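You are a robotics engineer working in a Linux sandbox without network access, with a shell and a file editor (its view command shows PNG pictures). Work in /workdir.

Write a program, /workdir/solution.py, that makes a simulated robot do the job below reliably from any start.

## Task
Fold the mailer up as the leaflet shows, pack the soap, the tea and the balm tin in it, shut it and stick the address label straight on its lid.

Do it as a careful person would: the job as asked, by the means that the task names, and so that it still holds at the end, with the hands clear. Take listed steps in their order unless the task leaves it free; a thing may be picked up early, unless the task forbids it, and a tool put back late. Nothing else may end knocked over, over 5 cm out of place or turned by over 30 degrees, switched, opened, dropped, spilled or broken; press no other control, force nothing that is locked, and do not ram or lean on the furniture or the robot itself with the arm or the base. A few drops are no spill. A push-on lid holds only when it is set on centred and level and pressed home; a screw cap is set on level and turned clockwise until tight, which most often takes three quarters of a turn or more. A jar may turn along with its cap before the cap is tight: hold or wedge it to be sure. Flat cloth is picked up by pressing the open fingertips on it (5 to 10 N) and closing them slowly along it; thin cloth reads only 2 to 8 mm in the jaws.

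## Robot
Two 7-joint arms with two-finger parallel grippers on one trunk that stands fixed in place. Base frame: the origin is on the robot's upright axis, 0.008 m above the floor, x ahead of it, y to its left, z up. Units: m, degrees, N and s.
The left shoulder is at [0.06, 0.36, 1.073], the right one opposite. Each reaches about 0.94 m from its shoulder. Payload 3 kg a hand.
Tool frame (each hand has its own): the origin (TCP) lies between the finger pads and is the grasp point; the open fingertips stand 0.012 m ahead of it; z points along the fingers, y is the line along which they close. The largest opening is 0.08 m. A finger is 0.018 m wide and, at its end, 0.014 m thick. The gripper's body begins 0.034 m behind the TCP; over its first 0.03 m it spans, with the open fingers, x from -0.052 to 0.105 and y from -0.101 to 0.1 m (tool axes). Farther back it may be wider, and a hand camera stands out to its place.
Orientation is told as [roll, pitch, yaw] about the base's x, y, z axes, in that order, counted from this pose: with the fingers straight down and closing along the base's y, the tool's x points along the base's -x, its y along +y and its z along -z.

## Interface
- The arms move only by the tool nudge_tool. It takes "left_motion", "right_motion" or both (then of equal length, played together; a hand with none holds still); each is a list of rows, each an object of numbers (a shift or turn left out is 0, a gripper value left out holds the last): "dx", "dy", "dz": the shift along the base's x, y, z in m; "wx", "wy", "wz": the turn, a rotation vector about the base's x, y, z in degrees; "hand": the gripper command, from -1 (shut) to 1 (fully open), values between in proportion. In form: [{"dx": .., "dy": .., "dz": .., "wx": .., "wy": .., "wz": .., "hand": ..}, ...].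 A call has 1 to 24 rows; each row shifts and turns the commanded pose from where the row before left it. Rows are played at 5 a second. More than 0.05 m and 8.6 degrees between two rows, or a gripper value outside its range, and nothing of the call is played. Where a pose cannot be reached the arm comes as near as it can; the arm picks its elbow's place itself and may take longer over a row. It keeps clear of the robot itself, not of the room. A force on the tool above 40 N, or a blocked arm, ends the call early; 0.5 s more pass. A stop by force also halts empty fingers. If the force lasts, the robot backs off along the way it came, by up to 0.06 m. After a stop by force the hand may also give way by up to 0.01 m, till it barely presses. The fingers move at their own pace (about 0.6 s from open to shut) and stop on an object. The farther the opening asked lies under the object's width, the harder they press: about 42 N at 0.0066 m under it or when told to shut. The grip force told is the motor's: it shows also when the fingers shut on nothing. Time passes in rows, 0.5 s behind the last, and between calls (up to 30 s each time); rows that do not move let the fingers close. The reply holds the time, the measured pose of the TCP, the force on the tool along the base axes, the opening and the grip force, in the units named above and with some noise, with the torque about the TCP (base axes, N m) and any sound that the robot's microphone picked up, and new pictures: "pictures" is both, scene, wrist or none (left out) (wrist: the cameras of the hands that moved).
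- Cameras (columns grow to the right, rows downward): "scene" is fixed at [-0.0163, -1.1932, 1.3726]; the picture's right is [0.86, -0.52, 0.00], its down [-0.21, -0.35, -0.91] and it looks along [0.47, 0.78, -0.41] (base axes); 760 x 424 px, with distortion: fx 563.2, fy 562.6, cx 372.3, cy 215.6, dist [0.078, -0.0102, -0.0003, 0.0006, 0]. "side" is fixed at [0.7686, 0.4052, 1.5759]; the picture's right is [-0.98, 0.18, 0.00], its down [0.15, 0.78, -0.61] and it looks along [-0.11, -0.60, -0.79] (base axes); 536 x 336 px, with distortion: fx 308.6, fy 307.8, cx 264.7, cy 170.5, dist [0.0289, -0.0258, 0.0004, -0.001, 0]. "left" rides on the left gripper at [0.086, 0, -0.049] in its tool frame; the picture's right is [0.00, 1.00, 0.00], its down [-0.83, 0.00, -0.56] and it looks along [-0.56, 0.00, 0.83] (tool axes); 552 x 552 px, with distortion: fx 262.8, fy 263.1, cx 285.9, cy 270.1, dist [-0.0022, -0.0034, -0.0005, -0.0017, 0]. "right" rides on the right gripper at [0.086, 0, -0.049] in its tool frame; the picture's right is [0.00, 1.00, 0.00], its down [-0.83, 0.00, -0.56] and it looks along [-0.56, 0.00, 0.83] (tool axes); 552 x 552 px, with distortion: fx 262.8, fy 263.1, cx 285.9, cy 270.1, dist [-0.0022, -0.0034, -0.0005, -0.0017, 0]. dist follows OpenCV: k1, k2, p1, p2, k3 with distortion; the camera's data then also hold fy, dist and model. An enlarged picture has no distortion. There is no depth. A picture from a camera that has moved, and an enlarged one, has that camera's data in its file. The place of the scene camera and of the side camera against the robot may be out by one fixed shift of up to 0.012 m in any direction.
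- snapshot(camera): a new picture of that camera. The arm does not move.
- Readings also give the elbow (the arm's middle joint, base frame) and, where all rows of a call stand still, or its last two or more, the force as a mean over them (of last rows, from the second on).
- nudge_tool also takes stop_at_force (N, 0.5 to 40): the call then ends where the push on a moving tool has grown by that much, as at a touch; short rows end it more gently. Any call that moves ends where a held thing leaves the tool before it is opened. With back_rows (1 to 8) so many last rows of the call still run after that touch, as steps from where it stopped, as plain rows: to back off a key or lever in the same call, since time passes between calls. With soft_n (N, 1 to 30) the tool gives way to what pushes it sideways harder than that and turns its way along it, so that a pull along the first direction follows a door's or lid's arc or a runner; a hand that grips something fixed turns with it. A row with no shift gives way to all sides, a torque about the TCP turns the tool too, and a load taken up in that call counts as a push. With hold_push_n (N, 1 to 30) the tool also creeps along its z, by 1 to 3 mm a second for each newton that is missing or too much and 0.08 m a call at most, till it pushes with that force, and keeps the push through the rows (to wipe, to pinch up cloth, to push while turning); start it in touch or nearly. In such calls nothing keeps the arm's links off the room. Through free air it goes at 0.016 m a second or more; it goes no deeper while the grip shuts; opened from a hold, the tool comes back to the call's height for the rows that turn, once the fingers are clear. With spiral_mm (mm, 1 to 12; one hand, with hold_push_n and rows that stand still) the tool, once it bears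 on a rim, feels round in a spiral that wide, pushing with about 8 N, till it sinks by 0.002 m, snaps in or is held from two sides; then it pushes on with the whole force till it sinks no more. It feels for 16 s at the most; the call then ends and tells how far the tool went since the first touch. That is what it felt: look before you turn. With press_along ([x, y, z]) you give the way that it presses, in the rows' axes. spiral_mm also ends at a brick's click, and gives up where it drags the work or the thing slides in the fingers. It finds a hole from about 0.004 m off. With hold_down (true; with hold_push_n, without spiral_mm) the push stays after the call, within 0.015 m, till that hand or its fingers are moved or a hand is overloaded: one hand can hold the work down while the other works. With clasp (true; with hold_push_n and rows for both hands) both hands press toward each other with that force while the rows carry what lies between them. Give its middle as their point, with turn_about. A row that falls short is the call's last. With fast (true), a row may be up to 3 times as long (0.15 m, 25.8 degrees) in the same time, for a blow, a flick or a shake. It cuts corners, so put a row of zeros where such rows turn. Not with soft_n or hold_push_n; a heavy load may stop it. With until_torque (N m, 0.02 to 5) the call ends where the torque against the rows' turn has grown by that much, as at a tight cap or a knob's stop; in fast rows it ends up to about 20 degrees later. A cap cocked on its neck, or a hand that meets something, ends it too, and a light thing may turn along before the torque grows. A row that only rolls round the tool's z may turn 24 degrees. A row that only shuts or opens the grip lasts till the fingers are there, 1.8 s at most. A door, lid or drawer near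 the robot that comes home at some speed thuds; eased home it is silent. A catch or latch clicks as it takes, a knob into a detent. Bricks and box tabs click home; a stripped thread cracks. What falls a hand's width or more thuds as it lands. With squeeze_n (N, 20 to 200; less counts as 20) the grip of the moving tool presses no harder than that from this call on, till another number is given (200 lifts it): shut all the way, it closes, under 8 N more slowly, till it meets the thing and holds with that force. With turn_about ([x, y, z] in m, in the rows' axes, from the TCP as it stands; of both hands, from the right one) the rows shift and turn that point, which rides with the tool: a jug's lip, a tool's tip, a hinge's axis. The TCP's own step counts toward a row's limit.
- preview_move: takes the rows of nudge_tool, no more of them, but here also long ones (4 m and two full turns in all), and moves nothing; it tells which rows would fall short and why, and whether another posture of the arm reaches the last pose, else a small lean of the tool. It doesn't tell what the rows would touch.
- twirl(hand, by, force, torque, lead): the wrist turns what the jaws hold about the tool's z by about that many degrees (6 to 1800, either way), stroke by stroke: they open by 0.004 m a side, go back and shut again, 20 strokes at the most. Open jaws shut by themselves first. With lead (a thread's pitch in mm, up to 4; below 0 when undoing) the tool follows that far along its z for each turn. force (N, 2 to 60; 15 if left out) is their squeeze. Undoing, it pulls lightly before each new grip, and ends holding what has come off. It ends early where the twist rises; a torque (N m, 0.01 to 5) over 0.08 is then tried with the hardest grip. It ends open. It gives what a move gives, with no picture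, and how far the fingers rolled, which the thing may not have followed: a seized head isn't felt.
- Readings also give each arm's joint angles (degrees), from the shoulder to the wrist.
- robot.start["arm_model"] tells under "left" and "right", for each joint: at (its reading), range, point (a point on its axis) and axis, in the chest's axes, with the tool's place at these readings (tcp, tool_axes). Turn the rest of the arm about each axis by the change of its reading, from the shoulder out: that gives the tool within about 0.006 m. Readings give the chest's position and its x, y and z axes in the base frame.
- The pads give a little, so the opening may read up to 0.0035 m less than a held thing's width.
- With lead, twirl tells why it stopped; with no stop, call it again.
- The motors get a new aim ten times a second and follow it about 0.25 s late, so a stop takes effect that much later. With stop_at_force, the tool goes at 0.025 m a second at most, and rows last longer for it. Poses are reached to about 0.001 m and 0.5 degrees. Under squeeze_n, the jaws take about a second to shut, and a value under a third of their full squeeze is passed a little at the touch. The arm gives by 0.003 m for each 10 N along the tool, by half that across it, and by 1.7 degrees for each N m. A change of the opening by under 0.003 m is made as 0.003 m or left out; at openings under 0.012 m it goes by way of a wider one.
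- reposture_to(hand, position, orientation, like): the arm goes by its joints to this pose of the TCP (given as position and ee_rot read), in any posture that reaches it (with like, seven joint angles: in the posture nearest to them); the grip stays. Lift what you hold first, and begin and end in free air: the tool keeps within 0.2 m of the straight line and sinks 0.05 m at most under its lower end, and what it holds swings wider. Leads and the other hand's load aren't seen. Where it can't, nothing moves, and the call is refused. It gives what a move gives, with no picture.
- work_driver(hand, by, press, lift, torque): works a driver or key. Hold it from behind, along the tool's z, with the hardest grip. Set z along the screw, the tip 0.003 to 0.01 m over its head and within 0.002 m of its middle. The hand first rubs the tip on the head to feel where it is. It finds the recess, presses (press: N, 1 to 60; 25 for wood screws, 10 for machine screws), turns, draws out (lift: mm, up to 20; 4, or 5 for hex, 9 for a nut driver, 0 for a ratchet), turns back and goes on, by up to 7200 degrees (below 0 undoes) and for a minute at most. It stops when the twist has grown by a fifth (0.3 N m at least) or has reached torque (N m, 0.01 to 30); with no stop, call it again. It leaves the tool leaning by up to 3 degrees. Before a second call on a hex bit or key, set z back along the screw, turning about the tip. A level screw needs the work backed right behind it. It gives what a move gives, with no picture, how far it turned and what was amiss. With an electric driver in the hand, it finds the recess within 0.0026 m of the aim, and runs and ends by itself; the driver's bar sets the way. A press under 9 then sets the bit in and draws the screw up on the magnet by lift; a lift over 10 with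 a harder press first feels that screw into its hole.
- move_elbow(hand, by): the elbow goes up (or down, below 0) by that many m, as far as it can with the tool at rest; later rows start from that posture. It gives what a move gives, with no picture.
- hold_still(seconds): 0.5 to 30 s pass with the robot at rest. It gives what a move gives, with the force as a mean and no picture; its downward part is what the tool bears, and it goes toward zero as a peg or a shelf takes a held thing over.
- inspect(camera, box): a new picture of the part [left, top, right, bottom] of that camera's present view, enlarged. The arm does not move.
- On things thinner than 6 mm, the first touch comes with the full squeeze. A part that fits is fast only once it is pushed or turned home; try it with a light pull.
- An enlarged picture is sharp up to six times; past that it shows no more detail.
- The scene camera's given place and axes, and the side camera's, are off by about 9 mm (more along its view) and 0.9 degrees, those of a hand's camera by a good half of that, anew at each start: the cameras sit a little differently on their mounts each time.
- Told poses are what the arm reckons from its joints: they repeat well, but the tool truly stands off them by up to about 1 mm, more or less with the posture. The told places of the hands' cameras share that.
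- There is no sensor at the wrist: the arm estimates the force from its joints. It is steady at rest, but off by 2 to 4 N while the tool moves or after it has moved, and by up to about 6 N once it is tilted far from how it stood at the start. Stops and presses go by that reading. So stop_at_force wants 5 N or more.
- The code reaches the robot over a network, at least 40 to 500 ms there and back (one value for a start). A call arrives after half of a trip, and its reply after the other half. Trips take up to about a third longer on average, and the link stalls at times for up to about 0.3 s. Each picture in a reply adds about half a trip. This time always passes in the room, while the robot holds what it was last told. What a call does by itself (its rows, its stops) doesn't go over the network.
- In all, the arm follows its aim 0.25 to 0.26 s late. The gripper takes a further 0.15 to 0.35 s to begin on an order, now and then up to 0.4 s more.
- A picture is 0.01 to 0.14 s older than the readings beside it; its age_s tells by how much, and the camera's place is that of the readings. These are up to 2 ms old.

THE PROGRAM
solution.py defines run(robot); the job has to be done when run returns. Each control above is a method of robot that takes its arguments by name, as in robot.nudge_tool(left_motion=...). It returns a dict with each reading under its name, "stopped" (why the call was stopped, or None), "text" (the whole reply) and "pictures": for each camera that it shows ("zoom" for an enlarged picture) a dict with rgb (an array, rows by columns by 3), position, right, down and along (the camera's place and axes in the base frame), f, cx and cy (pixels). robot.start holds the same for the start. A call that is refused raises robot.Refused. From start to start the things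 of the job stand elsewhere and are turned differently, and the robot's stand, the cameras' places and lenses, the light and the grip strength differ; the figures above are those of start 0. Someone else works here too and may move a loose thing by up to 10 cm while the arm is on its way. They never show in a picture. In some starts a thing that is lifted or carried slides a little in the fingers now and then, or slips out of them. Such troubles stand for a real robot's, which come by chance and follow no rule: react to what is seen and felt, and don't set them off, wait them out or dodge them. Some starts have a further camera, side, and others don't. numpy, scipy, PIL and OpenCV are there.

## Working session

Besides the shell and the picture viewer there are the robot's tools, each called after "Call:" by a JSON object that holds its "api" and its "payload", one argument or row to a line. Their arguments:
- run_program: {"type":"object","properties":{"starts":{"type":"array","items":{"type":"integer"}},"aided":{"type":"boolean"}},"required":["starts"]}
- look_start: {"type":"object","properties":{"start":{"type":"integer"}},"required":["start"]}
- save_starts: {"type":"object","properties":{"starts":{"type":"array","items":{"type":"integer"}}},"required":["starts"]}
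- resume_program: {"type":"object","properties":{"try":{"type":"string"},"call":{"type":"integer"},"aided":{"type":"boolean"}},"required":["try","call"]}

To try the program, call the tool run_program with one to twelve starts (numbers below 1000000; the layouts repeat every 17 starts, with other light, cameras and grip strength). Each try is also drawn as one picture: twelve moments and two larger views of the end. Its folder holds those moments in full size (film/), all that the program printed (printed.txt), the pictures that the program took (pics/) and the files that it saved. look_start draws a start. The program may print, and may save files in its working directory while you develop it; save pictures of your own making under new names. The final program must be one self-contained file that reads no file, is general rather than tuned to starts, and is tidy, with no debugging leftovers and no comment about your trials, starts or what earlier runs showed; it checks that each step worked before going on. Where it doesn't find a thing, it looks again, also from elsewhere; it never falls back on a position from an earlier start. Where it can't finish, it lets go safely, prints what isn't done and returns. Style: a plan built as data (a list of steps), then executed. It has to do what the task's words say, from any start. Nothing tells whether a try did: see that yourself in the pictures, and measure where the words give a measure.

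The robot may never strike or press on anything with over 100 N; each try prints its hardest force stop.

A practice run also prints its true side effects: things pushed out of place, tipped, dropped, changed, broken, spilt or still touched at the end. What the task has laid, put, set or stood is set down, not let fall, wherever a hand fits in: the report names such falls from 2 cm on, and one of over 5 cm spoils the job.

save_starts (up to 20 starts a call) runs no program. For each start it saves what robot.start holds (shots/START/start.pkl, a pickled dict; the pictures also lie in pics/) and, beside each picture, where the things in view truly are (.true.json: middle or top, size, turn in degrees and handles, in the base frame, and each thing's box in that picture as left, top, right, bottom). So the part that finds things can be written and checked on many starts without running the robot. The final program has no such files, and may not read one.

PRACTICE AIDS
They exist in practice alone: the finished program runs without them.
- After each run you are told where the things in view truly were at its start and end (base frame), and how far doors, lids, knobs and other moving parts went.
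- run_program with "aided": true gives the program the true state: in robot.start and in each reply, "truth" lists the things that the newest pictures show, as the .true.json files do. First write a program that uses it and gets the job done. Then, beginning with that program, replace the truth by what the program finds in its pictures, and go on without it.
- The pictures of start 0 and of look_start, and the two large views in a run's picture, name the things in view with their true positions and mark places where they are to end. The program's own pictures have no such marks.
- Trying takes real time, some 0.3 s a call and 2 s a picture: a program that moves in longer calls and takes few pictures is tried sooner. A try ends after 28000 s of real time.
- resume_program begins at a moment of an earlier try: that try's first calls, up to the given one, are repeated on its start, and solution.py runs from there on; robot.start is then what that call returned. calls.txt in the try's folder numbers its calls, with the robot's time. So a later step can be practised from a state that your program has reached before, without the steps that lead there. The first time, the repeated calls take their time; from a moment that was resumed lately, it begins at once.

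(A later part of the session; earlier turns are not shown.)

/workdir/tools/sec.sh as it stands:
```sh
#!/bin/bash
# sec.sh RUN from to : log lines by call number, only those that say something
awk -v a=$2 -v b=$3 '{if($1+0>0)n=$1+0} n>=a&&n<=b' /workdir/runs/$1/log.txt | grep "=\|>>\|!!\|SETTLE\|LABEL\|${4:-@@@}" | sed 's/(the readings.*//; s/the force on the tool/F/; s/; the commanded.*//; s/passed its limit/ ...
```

```bash
cd /workdir && sed -n 1,400p dev/steps.py
```

```text
# Getting ready

def nearer_hand(place):
    return 'left' if place[1] > -60 else 'right'


def survey(rig, bench):
    """Finds everything, and learns from the blank's outline how the cameras sit on the hands."""
    blank, mounts, doubts = bench.mailer, list(bench.mounts.values()), {'x': 30, 'y': 30, 'yaw': 10}
    rig.rest()
    views = bench.overview() + bench.watch((560, -80), 200, 240, 400, 34)
    blank.search(views, True)
    blank.fit(views, {**doubts, 'z': 15})
    views += bench.close_views()
    if blank.fit(views, {**doubts, 'z': 15}, mounts, (10, 7, 4, 2, 2)) < 0.7:
        raise Trouble('the flat mailer is not to be made out')
    hand = nearer_hand(blank.frame.origin)
    touch = Pose(blank.frame.out((0, 25, 3 + TIP + 3)), DOWNWARD, 30)
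    rig.travel(hand, raised(touch, 10), bench.height + 130)
    depth = rig.bear(hand, touch, -UP, 2.5, 8)
    rig.move({hand: raised(touch, 60)})
    if depth is None:
        raise Trouble('the mailer is not to be felt where it was seen')
    blank.state['z'] += 3 - depth
    blank.fit(views, doubts, mounts)
    bench.find_table(views)
    for name, thing in bench.things.items():
        thing.state['z'] = bench.height
        bench.find(name, views)
    bench.find_obstacles(views)
    bench.choose_spots()
    bench.look()


def hover(rig, bench, hand, name, pose_over):
    """Brings the hand over a thing, till its camera shows the thing where it was expected."""
    thing = bench.things[name]
    for attempt in range(5):
        expected, pose = thing.frame, pose_over(thing.frame)
        rig.travel(hand, pose._replace(p=pose.p + pose.R @ (15, 0, -15) * attempt, gap=80), pose.p[2])
        if not bench.settle(name, [bench.view(hand)], 150):
            bench.find(name, bench.watch(bench.box_spot.origin, 230, 330, 380, 30))
        elif apart(expected.origin, thing.frame.origin) < 12:
            return thing.frame
    raise Trouble(f'the {name} is not to be made out from close by')


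def grasp_of(bench, name, hand):
    """The way to take a good that leaves the fingers and the hand most room, with the fingertips on the table."""
    good, frame, arm = GOODS[name], bench.things[name].frame, bench.rig.arms[hand]
    wrist = arm.usual(Pose(frame.origin, DOWNWARD, 0))[6] - arm.range[6].mean()
    solids = [bench.things[other].frame.out(solid) for other in GOODS if other != name for solid in GOODS[other].solids]
    others = np.vstack([np.linspace(solid, np.roll(solid, shift, axis=0), 12).reshape(-1, 3) for solid in solids for shift in (2, 4)])

    def fault(yaw, back, spare):
        along, across, _ = np.abs(Frame(frame.origin, spin(yaw)).into(others) + (back, 0, 0)).T
        return (300 * np.minimum(lack(along, 15), lack(across, good.width / 2 + spare + 22)).max()
                + 20 * bench.crowding(frame.origin, yaw, HAND_ROOM) + 100 * lack(148, abs(wrap(wrist - SIDE[hand] * yaw)))
                + abs(wrap(yaw - 20 * SIDE[hand])) + 9 * abs(back - 4) - 9 * spare)

    yaws, backs = ([frame.yaw, wrap(frame.yaw + 180)], range(-20, 21, 8)) if good.lean else (range(-150, 151, 15), [0])
    yaw, back, spare = min(product(yaws, backs, (12, 6)), key=lambda way: fault(*way))
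    shoulder = (arm.points[0] - frame.origin)[:2] @ spin(yaw)[:2, :2]
    stretch = unit(shoulder) * np.interp(np.linalg.norm(shoulder), (730, 800), (0, 10))
    return Frame(frame.origin, spin(yaw)).pose((-back, 0, 0), (-1, 0, 0), good.width + 2 * spare, leaning(*stretch))


def check_held(rig, hand, name):
    if abs(rig.gap(hand) - GOODS[name].width + 1) > 5:
        raise Trouble(f'the {name} is not in the hand')


def pick_up(rig, bench, hand, name, tip_height):
    """Tells how far from its middle the good is held."""
    hover(rig, bench, hand, name, lambda frame: raised(grasp_of(bench, name, hand), 115))
    grasp = raised(grasp_of(bench, name, hand), tip_height)
    rig.travel(hand, raised(grasp, 30), grasp.p[2] + 80)
    if rig.move({hand: grasp}, step=6, stop_at_force=12):
        raise Trouble(f'something is in the way at the {name}')
    rig.grip(hand, 0, squeeze_n=GOODS[name].squeeze)
    check_held(rig, hand, name)
    rig.loads[hand] = rig.aim[hand]
    rig.move({hand: [raised(rig.aim[hand], height) for height in (2, 6, 12, 20, 30)]})
    check_held(rig, hand, name)
    return (grasp.p - bench.things[name].frame.origin) @ grasp.R[:, 0]


def set_down(rig, hand, name, pose, height):
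    rig.travel(hand, raised(pose, 30), height)
    check_held(rig, hand, name)
    if rig.move({hand: [raised(pose, height) for height in (10, 7, 4, 2, 0)]}, step=5, stop_at_force=12) and rig.aim[hand].p[2] > pose.p[2] + 11:
        raise Trouble(f'something lies under the {name}')
    rig.grip(hand, GOODS[name].width + 4)
    del rig.loads[hand]
    rig.move({hand: [drawn_back(rig.aim[hand], distance) for distance in (6, 14, 100)]}, step=15, squeeze_n=200)


def clear_away(rig, bench, name):
    """Sets a good aside if it lies where the blank is to be turned or folded, close to another, or at arm's length."""
    thing = bench.things[name]
    spot, hand = thing.frame.origin, nearer_hand(thing.frame.origin)
    if max(bench.intrusion(spot), bench.jostling(name, spot), apart(spot, rig.arms[hand].points[0]) - 730) > 8:
        back = pick_up(rig, bench, hand, name, 5)
        place = Frame(bench.parking_place(name, hand), bench.table.axes)
        set_down(rig, hand, name, place.pose((-back, 0, 5), (-1, 0, 0), 0), bench.height + 110)
        thing.state.update(x=place.origin[0], y=place.origin[1], yaw=place.yaw)
        if not bench.settle(name, [bench.view(hand)], 40):
            raise Trouble(f'the {name} is not where it was set down')


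def keep_clear(rig, bench):
    """Sets aside any good that the last look shows to have been moved into the way."""
    for name in GOODS:
        spot = bench.things[name].frame.origin
        if bench.settle(name, bench.views, 120) and bench.intrusion(bench.things[name].frame.origin) > bench.intrusion(spot) + 15:
            clear_away(rig, bench, name)
            bench.look()


# The flat blank

def drag(rig, bench, middle, shift, sweep):
    """Slides and turns the blank under one fingertip of each hand, set on its flat part to either side of the middle."""
    blank, paths, away = bench.mailer.frame, {}, 1 if middle[0] + shift[0] / 2 < 520 else -1
    outline = painted((600, 600), [face[:, :2] + 300 for face in mailer_faces(bench.mailer.state, UP)])
    room = cv2.distanceTransform(cv2.morphologyEx(outline, cv2.MORPH_CLOSE, disc(4)), cv2.DIST_L2, 5)
    for hand, side in SIDE.items():
        spots = {radius: middle + spin(-sweep / 2) @ (0, -side * radius, 0) for radius in range(50, int(min(150, 235 - blank.into(middle)[1])), 5)}
        radius = max(radius for radius, spot in spots.items()
                     if radius == 50 or room.T[tuple(np.int32(blank.into(spot)[:2] + 300))] > 24 and bench.table.into(spot)[0] > 20)
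        paths[hand] = [Frame(middle + shift * 1.05 * part, spin(sweep * (part - 0.5))).pose(
            (0, -side * radius, -3), (0, -side, 0), 16, leaning(10 * away, -side * 10), (9, 21, TIP), (away, 0, 0)) for part in np.linspace(0, 1, 9)]
    rig.travel_both({hand: raised(path[0], 30) for hand, path in paths.items()}, bench.height + 110)
    rig.move({hand: path[0] for hand, path in paths.items()}, step=5)
    rig.move(paths, step=12, snags=1)
    rig.move({hand: raised(path[-1], 30) for hand, path in paths.items()}, step=10)


def turn_blank(rig, bench):
    for _ in range(9):
        blank = bench.look()
        middle = blank.out((0, 50, 0))
        shift, angle = bench.turning_spot.origin - middle, wrap(bench.turning_spot.yaw - blank.yaw)
        if abs(angle) < 12:
            return
        cramped = bench.crowding(middle, 0, TURNING_ROOM) > 15 and np.linalg.norm(shift) > 30
        drag(rig, bench, middle, shift, 0 if cramped else np.clip(angle * 1.25, -70, 70))
    raise Trouble('the blank does not turn')


def slide_blank(rig, bench, spot, middle, tolerance):
    """Slides the blank to the spot by the part round its point `middle`."""
    for _ in range(6):
        blank = bench.mailer.frame
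        angle = wrap(spot.yaw - blank.yaw)
        if np.all(np.abs([*spot.into(blank.origin)[:2], angle]) < tolerance):
            return
        drag(rig, bench, blank.out(middle), spot.out(middle) - blank.out(middle), np.clip(angle * 1.25, -70, 70))
        bench.look()
    raise Trouble('the blank does not slide')


def slide_over_edge(rig, bench):
    turn_blank(rig, bench)
    slide_blank(rig, bench, bench.edge_spot, (0, 50, 0), (9, 20, 5))


def slide_inland(rig, bench):
    bench.look()
    slide_blank(rig, bench, bench.flat_spot, (0, 150, 0), (40, 25, 10))


def flat_hold(box, u, v, lean):
    return box.pose((u, v, 3), (0, np.sign(lean), 0), 60, leaning(0, lean), (9, 0, TIP))


def press_on(rig, hand, pose, force):
    """Sets the fingertips on the board and presses it to the table."""
    rig.move({hand: raised(pose, 7)}, step=15)
    idle, depth = rig.force(hand)[2], 6.0
    for _ in range(3):
        rig.move({hand: raised(pose, -depth)}, step=3, snags=1)
        missing = force - (rig.force(hand)[2] - idle)
        if abs(missing) < 2:
            break
        depth = min(depth + missing / 2.6, 13)
    if missing > force / 2:
        raise Trouble('nothing to hold down was felt')


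def rock_blank(rig, bench):
    """Breaks the back crease by lifting the front edge where it overhangs, so that the blank rocks on that crease."""
    box = bench.mailer.frame
    u, away = -bench.table.into(box.out((0, -106, 0)))[0] - 20, np.interp(bench.table.origin[0], (290, 480), (33, 5))

    def pad(angle, out=0.0):
        point = (u, 52.5 - 157 * cos(angle) - out, 1.5 + 157 * sin(angle))
        fingers = leaning(0, -min(16 + 2 * angle, 24 + angle / 2)) * cos(away) - (sin(away), 0, 0)
        return box.pose(point, (-1, 0, 0), 80, fingers, (0, 40, 2), (0, -1, 0))

    rig.travel('left', raised(flat_hold(box, 0, 75, 25), 30), bench.height + 130)
    press_on(rig, 'left', flat_hold(box, 0, 75, 25), 22)
    rig.travel('right', raised(pad(0, 14), 30), bench.height + 130, [pad(0), pad(40)])
    if rig.move({'right': pad(0, 14)}, step=6, stop_at_force=10):
        raise Trouble('the finger does not pass the edge of the table')
    rig.move({'right': [pad(angle) for angle in [0, 3, *range(6, 43, 6), *range(36, 11, -6)]] + [pad(10, 20), raised(pad(10, 30), 50)]}, step=10)
    rig.move({'left': raised(rig.aim['left'], 50)}, step=10)


def fold_front(rig, bench):
    box = bench.mailer.frame
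    crease = box.sub((25, -52.5, 1.5), (0, -1, 0), (1, 0, 0))

    def tip(out, height):
        return crease.pose((out, 0, height), (1, 0, 0), 50, leaning(29), (-8.5, 0, TIP))

    def push(angle):
        return tip(42 * cos(angle) + 1.5 * sin(angle), max(9.5, 42 * sin(angle) - 1.5 * cos(angle)))

    rig.travel('left', raised(flat_hold(box, 0, 75, 25), 30), bench.height + 130)
    press_on(rig, 'left', flat_hold(box, 0, 75, 25), 14)
    rig.travel('right', tip(75, 30), bench.height + 110, [push(15), push(150)])
    rig.move({'right': [tip(75, 10), tip(46, 9.5)]}, step=10)
    for v, lean, angles in ((10, 25, [*range(15, 76, 10), *range(65, 14, -10)]), (28, 28, [*range(20, 151, 10), *range(140, 49, -10)])):
        hold = flat_hold(box, -19, v, lean)
        rig.move({'left': [raised(rig.aim['left'], 30), raised(hold, 20)]}, step=10)
        press_on(rig, 'left', hold, 23)
        rig.move({'right': [push(angle) for angle in angles]})
    rig.move({hand: raised(rig.aim[hand], 110) for hand in HANDS})


def fold_back(rig, bench):
    box = bench.mailer.frame
    crease = box.sub((0, 52.5, 1.5), (0, 1, 0), (1, 0, 0))

    def push(angle, reach, lean, behind=0.0, give=0.0):
        point = (reach * cos(angle) + (1.5 - give) * sin(angle), 0, reach * sin(angle) - (1.5 - give) * cos(angle))
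        return crease.pose(point, (1, 0, 0), 50, leaning(lean), (-8.5, 0, TIP - behind))

    def over(angle, firm=1.0):
        return push(angle, np.interp(angle, (100, 125), (62, 50)), np.interp(angle, (80, 100, 150), (50, 44, 25)),
                    give=firm * np.interp(angle, (100, 135, 150), (2, 7, 13)))

    hold = flat_hold(box, 0, -28, -27)
    lift = [push(angle, 204, np.interp(angle, (10, 40), (30, 46)), 14) for angle in [6, *range(10, 45, 7)]]
    lift += [push(angle, 190, 46) for angle in range(50, 100, 7)]
    rig.travel('left', raised(push(6, 230, 30, 14), 20), bench.height + 150, lift + [over(140)])
    rig.move({'left': push(6, 230, 30, 14)}, step=8)
    rig.travel('right', drawn_back(hold, 10), bench.height + 150)
    press_on(rig, 'right', hold, 26)
    rig.move({'left': lift})
    rig.move({'left': push(99, 62, 44)}, step=15)
    rig.move({'left': [over(angle) for angle in range(105, 141, 5)]})
    rig.move({'left': [over(angle, 0.3) for angle in range(136, 79, -8)] + [push(35, 110, 40), push(20, 220, 30)]}, step=15)
    rig.move({'right': [raised(hold, 5), drawn_back(hold, 100)]}, step=15)


# The tray

def pinch_board(rig, hand, what, thickness=3.0):
    rig.grip(hand, 0)
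    if abs(rig.gap(hand) - thickness) > 2:
        raise Trouble(f'the {hand} hand missed the {what}')


def wall_hold(box, hand, angle, gap=0, u=80):
    """The jaws on the front wall; the farther from its middle, the more the hand leans outward."""
    side, along, lean = SIDE[hand], np.array([0, -cos(angle), sin(angle)]), (u - 50) / 3
    return box.pose((side * u, -52.5, 1.5) + along * 24, (side, 0, 0), gap, -along * cos(lean) - (side * sin(lean), 0, 0), (0, 0, 0))


def take_wall(rig, bench, hand, u=80):
    angle = np.clip(bench.mailer.state['front wall'] + 8, 76, 86)
    hold = wall_hold(bench.mailer.frame, hand, angle, 40, u)
    rig.travel(hand, drawn_back(hold, 55), bench.height + 130)
    rig.move({hand: hold}, step=10)
    pinch_board(rig, hand, 'front wall')
    return angle


def brace_wall(rig, box, hand, angle, u=80):
    rig.move({hand: raised(wall_hold(box, hand, angle, u=u), -6)}, step=3, swing=4)


def leave_wall(rig, box, hand, angle, u=80):
    rig.move({hand: wall_hold(box, hand, angle, u=u)}, step=3, swing=4)
    rig.grip(hand, 40, snags=1)
    rig.move({hand: drawn_back(rig.aim[hand], 70)})


def stand_aside(rig, box, hand):
    rig.travel(hand, box.pose((SIDE[hand] * 260, -50, 140), (0, -1, 0), 44), box.origin[2] + 100)


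def turn_tray(rig, bench):
    """Takes the blank by its front wall to where the box is finished."""
    ends = bench.mailer.frame, bench.box_spot
    way = [ends[0], *(Frame(bench.turning_spot.origin, end.axes) for end in ends), ends[1]]
    angle = take_wall(rig, bench, 'right')
    rig.move({'right': [wall_hold(Frame(start.origin + (end.origin - start.origin) * part, spin(start.yaw + wrap(end.yaw - start.yaw) * part)), 'right', angle)
                        for start, end in zip(way, way[1:]) for part in np.linspace(0, 1, 9)[1:]]}, step=20)
    leave_wall(rig, bench.box_spot, 'right', angle)
    bench.mailer.state.update(x=bench.box_spot.origin[0], y=bench.box_spot.origin[1], yaw=bench.box_spot.yaw)


def sweep_ear(rig, box, hand, end, wall, first=0):
    """Pushes the ear of the front (end -1) or back wall flat on that wall, so that it springs back square."""
    corner = box.sub((SIDE[hand] * 100, end * 52.5, 1.5), (SIDE[hand], 0, 0), (0, end, 0))

    def push(angle, off=0.0):
        slope = np.interp(angle, (0, 30, 100, 170), (wall, max(wall, 85), max(wall, 85), wall))
        point = (32 * cos(angle) + (1.5 + off) * sin(angle),
                 30 * cos(slope) / sin(slope) - 32 * sin(angle) + 10.5 * np.clip(3 * cos(angle), -1, 1) + off * cos(angle), 26)
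        forward = np.interp(angle, (35, 70, 110, 150), (0, 26, 26, 14)) * (end > 0)
        return corner.pose(point, (0, -end, 0), 44, leaning(15, -forward), (0, -36, TIP), (1, 0, 0))

    sweep = [push(angle) for angle in [*range(first, 181, 10), *range(165, 59, -15)]]
    rig.travel(hand, raised(push(first, 16), 40), box.origin[2] + 85, sweep)
    rig.move({hand: [push(first, 16), *sweep]}, step=10)


def raise_back(rig, box, hand):
    """Pulls the back wall upright by its ear and lets it go gently, so that it rests as steeply as it can."""
    def hold(angle, gap=0):
        along, inward = np.array([0, cos(angle), sin(angle)]), np.array([0, -sin(angle), cos(angle)])
        return box.pose((SIDE[hand] * 100, 52.5, 1.5) + along * 28 + inward * 30, (0, -1, 0), gap, leaning(0, 60 - angle), (0, 0, 0))

    rig.travel(hand, raised(hold(66, 40), 40), box.origin[2] + 90)
    rig.move({hand: hold(66, 40)}, step=10)
    pinch_board(rig, hand, 'back ear')
    rig.move({hand: [hold(angle) for angle in (75, 85, 92, 88, 84, 80)]})
    rig.grip(hand, 40)
    rig.move({hand: raised(rig.aim[hand], 60)})


def fold_ears(rig, bench, hand):
    box, holder = bench.mailer.frame, OTHER[hand]
    take_wall(rig, bench, holder)
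    brace_wall(rig, box, holder, 85)
    sweep_ear(rig, box, hand, -1, 83)
    sweep_ear(rig, box, hand, 1, bench.mailer.state['back wall'])
    raise_back(rig, box, hand)
    stand_aside(rig, box, hand)
    leave_wall(rig, box, holder, 80)


def lift_side(rig, bench, hand):
    """Tips the box till a finger fits under its side strip, and bends the strip up. Ears that would bar it are pushed in first."""
    box, holder = bench.mailer.frame, OTHER[hand]
    crease = box.sub((SIDE[hand] * 103.3, 0, 1.5), (SIDE[hand], 0, 0))

    def pad(angle, out=0):
        point = (115.5 * cos(angle) + out, -10, 115.5 * sin(angle))
        return crease.pose(point, (0, -1, 0), 36, leaning(25, -8 * min(1, angle / 60)), (0, 18, 0), (1, 0, 0))

    wall, upright = take_wall(rig, bench, holder), bench.mailer.state['back wall'] > 82
    if upright:
        brace_wall(rig, box, holder, 89)
        for end in (-1, 1):
            sweep_ear(rig, box, hand, end, 90, 60)
    rig.travel(hand, raised(pad(10, 25), 25), bench.height + 100, [pad(10), pad(100)])
    rig.move({hand: pad(10, 25), holder: wall_hold(tipped(box, 10), holder, wall)}, step=8, swing=4)
    rig.move({holder: wall_hold(tipped(box, 20), holder, wall)}, step=8, swing=4)
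    rig.move({hand: pad(10)}, step=10)
    rig.move({holder: [wall_hold(tipped(box, angle), holder, wall) for angle in (15, 10, 5, 0)]})
    brace_wall(rig, box, holder, 89)
    rig.move({hand: [pad(angle) for angle in [*range(20, 101, 10), *range(90, 39, -10)]] + [pad(30, 35)]})
    if not upright:
        rig.move({hand: raised(rig.aim[hand], 40)})
        raise_back(rig, box, hand)
    stand_aside(rig, box, hand)
    leave_wall(rig, box, holder, wall + 2)


def corner_hold(box, hand, angle, press, splay=7.5):
    """The jaws round the front ear while the back of the hand bears on the top of the back ear."""
    side = SIDE[hand]
    point = (side * (100 + 83 * sin(splay)), 52.5 - 22 * sin(angle) + 51 * cos(angle), 1.5 + 22 * cos(angle) + 51 * sin(angle) - press)
    along = np.array([side * sin(splay), cos(splay), 0])
    return box.pose(point, -along, 40, -along * sin(14) - UP * cos(14), (-47, 0, -42))


def hold_both_walls(rig, bench, hand):
    """Leaves one hand holding the front and the back wall upright."""
    box, helper, angle = bench.mailer.frame, OTHER[hand], bench.mailer.state['back wall']
    take_wall(rig, bench, helper, 50)
    brace_wall(rig, box, helper, 90, 50)
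    rig.travel(hand, corner_hold(box, hand, angle, -12), bench.height + 100)
    rig.move({hand: [*(corner_hold(box, hand, step, 4) for step in np.linspace(angle, 90, 5)), corner_hold(box, hand, 90, 5, 11)]}, step=4, swing=2)
    pinch_board(rig, hand, 'front ear')
    leave_wall(rig, box, helper, 90, 50)


def work_tabs(rig, hand, pinch):
    """Squeezes the rolled side while rocking the hand, and presses on its top; tells whether both tabs clicked."""
    rig.heard = ''
    for _ in range(5):
        for width, lean in ((24, 9), (19, 15), (15, 20), (13, 10), (11, 4), (10, 0)):
```

```bash
cd /workdir && sed -n 400,770p dev/steps.py
```

```text
        for width, lean in ((24, 9), (19, 15), (15, 20), (13, 10), (11, 4), (10, 0)):
            rig.move({hand: pinch(min(width, rig.gap(hand)), lean)}, swing=2, snags=1)
            if rig.gap(hand) > width + 8:
                return False
        if rig.heard.count('click') < 2:
            for height, gap in ((15, 13.5), (9, 13.5), (9, 9.9), (5, 9.9), (15, 9.9)):
                rig.move({hand: pinch(10, 0, height)._replace(gap=gap)}, step=2, snags=1)
        if rig.heard.count('click') >= 2:
            return True
    return False


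def roll_side(rig, bench, hand):
    """Stands the outer wall up, rolls the inner wall over the ears and works its tabs into their slots."""
    box, state = bench.mailer.frame, bench.mailer.state
    crease = box.sub((SIDE[hand] * 103.3, 0, 1.5), (SIDE[hand], 0, 0))

    def finger(out, height, gap, lean, across):
        return crease.pose((out, -8, height), (0, -1, 0), gap, leaning(lean, -np.interp(height, (20, 40), (2, 8))), (0, across, TIP), (1, 0, 0))

    def shove(out, height, gap=12):
        return finger(out, height, gap, np.interp(out, (50, 100), (20, 10)), -gap / 2 - 14)

    def straddle(out, height, gap, lean):
        return finger(out, height, gap, lean, -gap / 2)

    def pinch(width, lean, height=15):
        return finger(1.5, height, 0, lean, width / 2)

    if state[f'{hand} inner wall'] < 30:
        rig.travel(hand, shove(118, 40), bench.height + 110, [shove(0, 100), pinch(10, 0)])
        rig.move({hand: [shove(100 * cos(angle), 100 * sin(angle)) for angle in range(30, 91, 10)]})
        rig.move({hand: [shove(-40 * sin(angle), 58 + 40 * cos(angle), 60) for angle in range(0, 81, 20)]
                  + [straddle(-38, 60, 60, 20), straddle(-38, 47, 60, 20), straddle(-34, 35, 60, 15)]}, step=8)
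    else:
        round_curl = finger(44, 27, 80, 20, 40)
        rig.travel(hand, drawn_back(round_curl, 50), bench.height + 110, [pinch(10, 0)])
        for pose in (round_curl, *(finger(1.5, 46, gap, 20, gap / 2) for gap in range(80, 43, -6))):
            rig.move({hand: pose}, step=8)
    bench.fix({f'{hand} outer wall': 52, f'{hand} wall top': 32, f'{hand} inner wall': 70})
    rig.move({hand: [straddle(-34, 35, 44, 15), straddle(-27, 24, 36, 12), straddle(-23, 18, 28, 9)]}, step=5)
    home = work_tabs(rig, hand, pinch)
    rig.grip(hand, 40)
    rig.move({hand: [finger(18, 15, 40, 10, 20), finger(30, 85, 40, 10, 20)]})
    stand_aside(rig, box, hand)
    if not home:
        raise Trouble('the tabs do not click home')
    bench.fix({f'{hand} outer wall': 90, f'{hand} wall top': 81, f'{hand} inner wall': 99, f'{hand} front ear': 90, f'{hand} back ear': 90})


def lock_first_side(rig, bench, hand):
    holder = OTHER[hand]
    hold_both_walls(rig, bench, holder)
    roll_side(rig, bench, hand)
    rig.grip(holder, 40)
    rig.move({holder: raised(rig.aim[holder], 70)})


def lock_second_side(rig, bench, hand):
    box, holder = bench.mailer.frame, OTHER[hand]
    take_wall(rig, bench, holder)
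    brace_wall(rig, box, holder, 89)
    roll_side(rig, bench, hand)
    leave_wall(rig, box, holder, 85)


# The goods

def pack(rig, bench, name):
    good, thing, box = GOODS[name], bench.things[name], bench.mailer.frame
    hand = 'left' if box.into(thing.frame.origin)[0] < 0 else 'right'
    back = pick_up(rig, bench, hand, name, 10)
    rig.travel(hand, box.pose((SIDE[hand] * 270, -20, 100), (0, -1, 0), 0), bench.height + 112)
    check_held(rig, hand, name)
    height = 13 + good.width / 2 * abs(sin(good.lean)) if good.lean else 26
    set_down(rig, hand, name, box.pose((good.place, min(2 - back, -2 - back / 2), height), (0, -1, 0), 0, leaning(good.lean)), bench.height + 100)


def check_packed(bench, name):
    good, box = GOODS[name], bench.mailer.frame
    packed = Thing(good.tint, lambda *_: good.solids, 20, yaw=box.yaw + 90, **dict(zip('xyz', box.out((good.place, 0, 3)))))
    if packed.showing(bench.views) < 0.2:
        raise Trouble(f'the {name} does not show in the box')
    bench.things[name] = packed


# The lid

def lid_frame(box, angle):
    """On the lid's crease: y is the lid's outer normal and z runs along the lid, which stands upright at angle 0."""
    return box.sub((0, 53.3, 56.3), (1, 0, 0), (0, cos(angle), sin(angle)), (0, -sin(angle), cos(angle)))


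def side_hold(box, hand, gap):
    return box.pose((SIDE[hand] * 100, -15, 38), (0, -1, 0), gap, leaning(0, -30))


def take_side(rig, box, hand):
    rig.travel(hand, drawn_back(side_hold(box, hand, 44), 45), box.origin[2] + 130)
    rig.move({hand: side_hold(box, hand, 44)}, step=10)
    pinch_board(rig, hand, 'side wall', 9.7)
    rig.move({hand: raised(rig.aim[hand], -5)}, step=3)


def leave_side(rig, box, hand):
    rig.move({hand: side_hold(box, hand, 0)}, step=3)
    rig.grip(hand, 44)
    away = drawn_back(rig.aim[hand], 45)
    rig.move({hand: [away, away._replace(p=away.p + box.axes @ (SIDE[hand] * 40, 0, 10)), box.pose((SIDE[hand] * 250, -45, 105), (0, -1, 0), 44)]})


def bend_flap(rig, hand, crease, lean, camera, height):
    """Breaks the crease of a flap of the lid. In the crease's frame the flap starts along z and folds towards -y."""
    def hold(angle, gap=0):
        flap = crease.sub(y=(0, cos(angle), sin(angle)), z=(0, -sin(angle), cos(angle)))
        return flap.pose((0, 0, 30), (camera, 0, 0), gap, leaning(lean), (0, 0, 0))

    rig.travel(hand, drawn_back(hold(0, 70), 45), height, [hold(0), hold(88)])
    rig.move({hand: hold(0, 70)})
    pinch_board(rig, hand, 'flap')
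    rig.move({hand: [hold(angle) for angle in [*range(8, 89, 8), *range(80, 47, -8)]]})
    rig.grip(hand, 38)
    rig.move({hand: drawn_back(hold(48, 38), 50)})


def sweep_flap(rig, hand, crease, lean, height):
    """Pushes a bent flap past square with one fingertip, the other finger behind the lid."""
    def push(angle):
        point = (0, -34 * sin(angle) + 1.5 * cos(angle), 34 * cos(angle) + 1.5 * sin(angle))
        return crease.pose(point, (1, 0, 0), 38, leaning(lean), (9 * np.sign(lean), np.interp(angle, (60, 100), (28, 19)), TIP), (0, -1, 0))

    rig.travel(hand, drawn_back(push(45), 40), height, [push(150)])
    rig.move({hand: [push(angle) for angle in range(45, 109, 9)]}, step=8)


def fold_wing(rig, bench, hand):
    """Pinches a wing flat on the lid, so that it springs back square."""
    box, side = bench.mailer.frame, SIDE[hand]
    crease = lid_frame(box, bench.lid_angle).sub((side * 92.3, 0, 60), (0, 0, 1), (0, 1, 0), (side, 0, 0))

    def pinch(width, gap, height=-29):
        return crease.pose((0, 1.5, height), (1, 0, 0), gap, leaning(20), (9, width / 2, TIP), (0, 1, 0))

    take_side(rig, box, OTHER[hand])
    if bench.mailer.state[f'{hand} wing'] < 30:
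        bend_flap(rig, hand, crease, 52, -1, bench.height + 230)
    sweep_flap(rig, hand, crease, 20, bench.height + 230)
    rig.move({hand: [pinch(34, 34, -17), pinch(28, 28, -24), pinch(18, 18), pinch(8, 0)]}, step=4)
    pinch_board(rig, hand, 'folded wing', 6)
    rig.move({hand: [pinch(26, 30), pinch(56, 62), pinch(56, 62, 42), raised(pinch(56, 62, 70), 60)]}, step=8)
    leave_side(rig, box, OTHER[hand])


def fold_tuck(rig, bench, hand):
    """Bends the tuck flap past square and draws the lid forward by it."""
    box, start = bench.mailer.frame, bench.lid_angle

    def crease(u, lid):
        return lid_frame(box, lid).sub((SIDE[hand] * u, 0, 101.8), (SIDE[hand], 0, 0))

    def straddle(lid, gap=38, tuck=111):
        slant = max(0, lid * 0.8)
        reach = (38 * cos(slant) - 2) / sin(tuck)
        point = (0, -reach * sin(tuck) + 1.5 * cos(tuck), reach * cos(tuck) + 1.5 * sin(tuck))
        return crease(10, lid).pose(point, (1, 0, 0), gap, leaning(0, slant), (0, 19, TIP), (0, -1, 0))

    take_side(rig, box, OTHER[hand])
    if bench.mailer.state['tuck flap'] < 30:
        bend_flap(rig, hand, crease(66, start), -4, 1, bench.height + 230)
    sweep_flap(rig, hand, crease(10, start), 0, bench.height + 230)
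    rig.move({hand: straddle(start + 3)})
    leave_side(rig, box, OTHER[hand])
    rig.move({hand: [straddle(lid) for lid in np.linspace(start + 8, 42, 11)]})
    rig.move({hand: [straddle(42, gap) for gap in (50, 65, 80, 80)] + [raised(straddle(35, 80), 70)]}, step=6)


def shut_lid(rig, bench):
    """The right hand stops the box from sliding and pushes the lid; the left one steers the tuck flap in and presses it home."""
    box = bench.mailer.frame

    def guide(lid, tuck, reach=32):
        point = lid_frame(box, lid).out((-15, -reach * sin(tuck) + 1.5 * cos(tuck), 101.8 + reach * cos(tuck) + 1.5 * sin(tuck)))
        return box.pose(box.into(point), (-0.3, -1, 0), 20, leaning(-8, -np.clip(lid + tuck - 90, 0, 36)), (-9, 24, TIP), (-1, 0, 0))

    def push(lid, u=0, v=53):
        lean = np.interp(lid, (50, 75), (0, 10))
        return box.pose((u, v, 57), (0, 1, 0), 80, leaning(0, -lean), (-9, 0, TIP - 61 + 45 * cos(lid - lean) / sin(lid - lean)))

    rig.travel('left', guide(bench.lid_angle + 2, 25), bench.height + 220, [guide(64, 110)])
    rig.move({'left': [guide(lid, tuck) for lid, tuck in ((bench.lid_angle + 6, 57), (36, 65), (48, 71))]}, step=5, swing=4)
    rig.travel('right', push(44, 190, 90), bench.height + 140, [push(44), push(80)])
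    rig.move({'right': push(44, 0, 90)})
    rig.move({'right': [push(45), push(49)]}, step=8)
    for lid, tuck in ((53, 92), (58, 110), (64, 110)):
        rig.move({'left': guide(lid, tuck), 'right': push(lid + 1)}, step=5, swing=4)
    rig.move({'left': guide(73, 108, 18), 'right': push(76)}, step=3)
    rig.move({'left': [guide(73, 60, 30), drawn_back(guide(73, 60, 30), 30)]})
    rig.move({'right': push(81)}, step=3)
    rig.move({'right': [push(50, 0, 60), push(44, 0, 110), push(44, 190, 110), raised(push(44, 220, 60), 100)]})
    home = box.pose((0, -38, 57.8), (0, -1, 0), 60, leaning(0, -8), (9, 0, TIP))
    rig.move({'left': raised(home, 45)})
    rig.move({'left': [raised(home, -8), raised(home, -8), raised(home, 45)]}, step=5)


# The label

def label_hold(frame, hand, back, height, gap=0):
    """The hand on the near end of a label whose length runs along the frame's x."""
    return frame.pose((-back, 0, height), (0, -SIDE[hand], 0), gap, (cos(43), 0, -sin(43)))


def label_place(bench):
    return bench.mailer.frame.sub((0, 0.5, 57), (0, 1, 0), (-1, 0, 0))


def take_label(rig, bench):
    """Peels the label off the feeder with a hand that has room for it; tells which."""
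    wrist = bench.things['label'].frame.out((-270, 0, 0))
    hand = min(HANDS, key=lambda hand: abs(apart(wrist, rig.arms[hand].points[0]) - 490))
    rig.rest()
    rig.travel(OTHER[hand], Pose(np.array([420, -680 * SIDE[OTHER[hand]], 1080]), DOWNWARD, 20), bench.height + 200)
    frame = hover(rig, bench, hand, 'label', lambda frame: frame.pose((-40, 0, LABEL_HEIGHT + 100), (-1, 0, 0), 80))
    hold = partial(label_hold, frame.sub((0, 0, LABEL_HEIGHT)), hand)
    rig.travel(hand, hold(70, 2, 30), bench.height + 165, [hold(31, 4), hold(13, 110)])
    rig.move({hand: hold(31, 4, 30)}, step=8)
    rig.grip(hand, 0)
    rig.move({hand: [hold(13, 60), hold(13, 110)]}, step=5)
    return hand


def sight_label(rig, bench, hand):
    """Tells how far the label has slid out of the fingers and how it is turned in them, as the other hand sees it."""
    pose, helper, sheet = rig.aim[hand], OTHER[hand], slab(60, 0, TIP, 86)[2:6]

    def free_part(state, _):
        return [(sheet @ turn((state['droop'], state['skew'], 0)).T + (state['aside'], 0, state['ahead'])) @ pose.R.T]

    label = Thing('white', free_part, 0, **dict(zip('xyz', pose.p)), aside=0.0, ahead=0.0, skew=0.0, droop=4.0 * np.sign(pose.R[2, 1]))
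    middle = drawn_back(pose, -45).p
    rig.travel(helper, eye_pose(middle + (40, -SIDE[helper] * 210, 210), middle, 42), bench.height + 200)
    if label.fit([bench.view(helper)], {'aside': 5, 'ahead': 5, 'skew': 6, 'droop': 0.5}, reaches=(14, 10, 7, 4, 2)) < 0.45:
        raise Trouble('the label does not show in the hand')
    return label.state['ahead'], turn((0, label.state['skew'], 0))


def stick_label(rig, bench):
    """One hand lays the label's far end on the lid; the other pins it there, and dabs it down when the first has slipped off."""
    lid, hand = label_place(bench), take_label(rig, bench)
    rig.travel(hand, label_hold(lid, hand, 8, 70), lid.origin[2] + 120, [label_hold(lid, hand, 28, 14)])
    helper, (ahead, skew) = OTHER[hand], sight_label(rig, bench, hand)

    def hold(*place):
        pose = label_hold(lid, hand, *place)
        return drawn_back(pose._replace(R=pose.R @ skew.T), ahead)

    def dab(along, height, gap, lean=0):
        return lid.pose((along, 0, height), (1, 0, 0), gap, leaning(lean), (9 * np.sign(lean), 0, TIP))

    rig.move({hand: [hold(*place) for place in ((8, 54), (11, 50), (19, 40), (24, 30), (27.5, 20), (29, 15))]}, step=3)
    stand_aside(rig, bench.mailer.frame, helper)
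    rig.travel(helper, drawn_back(dab(34, 0, 20, 26), 30), lid.origin[2] + 120, [dab(-34, 0, 20)])
    rig.move({helper: [dab(34, 4, 20, 26), dab(34, -8, 20, 26)]}, step=5)
    rig.move({hand: [hold(23.5, 21, 16)] * 4})
    rig.move({hand: [hold(30, 19, 16), hold(46, 19, 16)]}, step=2)
    rig.move({hand: [hold(70, 19, 16), hold(80, 50, 16)]}, step=8)
    rig.move({hand: label_hold(lid.sub((0, -250 * SIDE[hand], 0)), hand, 0, 100, 16)})
    stand_aside(rig, bench.mailer.frame, hand)
    rig.move({helper: dab(34, 17, 20, 26)})
    rig.move({helper: [dab(along, height, gap) for gap in (4, 30) for along in (33, 16, 0, -16, -33) for height in (10, -6, -6, 10)]}, step=6)
    rig.move({helper: raised(rig.aim[helper], 60)})


def check_label(bench):
    lid, white = label_place(bench), bench.things['label']
    stuck = Thing(white.tint, white.solids, white.level, yaw=lid.yaw, **dict(zip('xyz', lid.out((0, 0, -LABEL_HEIGHT)))))
    if stuck.showing(bench.views) < 0.4:
        raise Trouble('the label does not show on the lid')
    if stuck.fit(bench.views, {'x': 8, 'y': 8, 'z': 2, 'yaw': 8}) < 0.5 or abs(wrap(stuck.frame.yaw - lid.yaw)) > 6:
        raise Trouble('the label is not straight')


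# The plan. `folds` tells what a look after the step must show: the (lowest, usual) angle of each crease.
# A step that `locks` leaves them at rest for good; one that is `felt` counts only if it ran without trouble;
# one that `sweeps` the table needs the goods out of its way.

Step = namedtuple('Step', 'title action arguments folds locks felt sweeps check tries', defaults=((), None, False, False, False, None, 3))
Folding = partial(Step, sweeps=True)


def ears_in(hand):
    return {f'{hand} front ear': (60, 90), f'{hand} back ear': (60, 86)}


def side_bent(hand):
    return {f'{hand} outer wall': (18, 32)}


UPRIGHT = {'front wall': (60, 89), 'back wall': (75, 89), 'base': (-9, 0)}
PLAN = [
    Step('find the things', survey),
    *(Step(f'move the {name} out of the way', clear_away, (name,), tries=6) for name in GOODS),
    Step("slide the blank over the table's edge", slide_over_edge),
    Folding('break the back crease', rock_blank, (), {'back wall': (5, 13), 'lid': (-10, 0)}),
    Folding('slide the blank back', slide_inland),
    Folding('fold the front wall up', fold_front, (), {'front wall': (55, 70)}),
    Folding('fold the back wall up', fold_back, (), {'back wall': (55, 68), 'lid': (-35, -15), 'base': (-9, 0)}),
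    Folding('turn the front wall to the robot', turn_tray, (), {}, felt=True),
    *(Folding(f'fold the {hand} ears in', fold_ears, (hand,), ears_in(hand), felt=True) for hand in HANDS),
    Folding('bend the right side up', lift_side, ('right',), side_bent('right')),
    Folding('lock the right side', lock_first_side, ('right',), UPRIGHT, locks=True, felt=True),
    Folding('bend the left side up', lift_side, ('left',), side_bent('left')),
    Folding('lock the left side', lock_second_side, ('left',), {}, felt=True),
    *(Step(f'pack the {name}', pack, (name,), {}, check=check_packed, tries=6) for name in GOODS),
    *(Step(f'fold the {hand} wing', fold_wing, (hand,), {f'{hand} wing': (78, 95)}) for hand in HANDS),
    Step('fold the tuck flap', fold_tuck, ('left',), {'lid': (5, 20), 'tuck flap': (45, 62)}),
    Step('shut the lid', shut_lid, (), {'lid': (84, 92), 'tuck flap': (60, 88)}, locks=True),
    Step('stick the label on', stick_label, (), {'lid': (84, 92)}, check=check_label),
]


def let_go(rig):
    """Puts back what a hand carries, opens the hands and draws them clear."""
    for hand in HANDS:
        try:
            origin = rig.loads.pop(hand, None)
            if origin and rig.gap(hand) > 15:
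                rig.travel(hand, raised(origin, 20), origin.p[2] + 220)
                rig.move({hand: origin}, step=5, stop_at_force=12)
            rig.aim[hand] = rig.measured(hand)
            rig.grip(hand, min(rig.gap(hand) + 25, 80), squeeze_n=200, snags=1)
            rig.move({hand: drawn_back(rig.aim[hand], 60)}, step=8, snags=1)
        except (Trouble, rig.robot.Refused) as trouble:
            print(f'The {hand} hand does not come clear: {trouble}.')
    rig.rest()


def carry_out(rig, bench, step):
    """Tries a step till its checks pass or its tries are used up; tells whether it is done."""
    for _ in range(step.tries):
        try:
            if step.sweeps:
                keep_clear(rig, bench)
            step.action(rig, bench, *step.arguments)
            hopeful = True
        except (Trouble, rig.robot.Refused) as trouble:
            print(f'Could not {step.title}: {trouble}.')
            let_go(rig)
            hopeful = step.folds is not None and not step.felt
        try:
            if step.folds is not None:
                bench.look(step.folds)
            if step.check:
                step.check(bench, *step.arguments)
        except (Trouble, rig.robot.Refused) as trouble:
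            print(f'After trying to {step.title}, {trouble}.')
            rig.rest()
            continue
        if hopeful:
            bench.fix({name: usual for name, (_, usual) in step.folds.items()} if step.locks else {})
            return True
    return False


def run(robot):
    rig = Rig(robot)
    bench = Bench(rig)
    for index, step in enumerate(PLAN):
        if not carry_out(rig, bench, step):
            print('Not done: ' + '; '.join(later.title for later in PLAN[index:]) + '.')
            return
    print('The mailer is folded, packed, shut and labelled.')
```

```bash
cd /workdir && sed -n 205,245p runs/112_start3410/printed.txt | cut -c1-330
```

```text
(no output)
```

```bash
cd /workdir && cat tools/brief.sh; ls runs/112_start3410 | head -20; tools/sec.sh 112_start3410 16 17 | cut -c1-360
```

```text
#!/bin/bash
# brief.sh RUNPREFIX : last step reached, troubles
for d in /workdir/runs/$1*; do echo "# $(basename $d): $(grep '^==' $d/log.txt | tail -1) | $(grep '^table' $d/log.txt)"; grep -n '^!!\|LABEL\|>>stop\|out of reach' $d/log.txt | grep -v 'Not done\|left the tool' | sed 's/(the readings.*//; s/the force on the tool passed its limit/F/' | cut -c1-190 | head -${2:-8}; done
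calls.txt
film
film.png
held_534.jpg
joints.txt
label_554.jpg
log.txt
look_026.jpg
look_054.jpg
look_062.jpg
look_069.jpg
look_076.jpg
look_083.jpg
look_098.jpg
look_101.jpg
look_108.jpg
look_130.jpg
look_146.jpg
look_158.jpg
look_183.jpg
```

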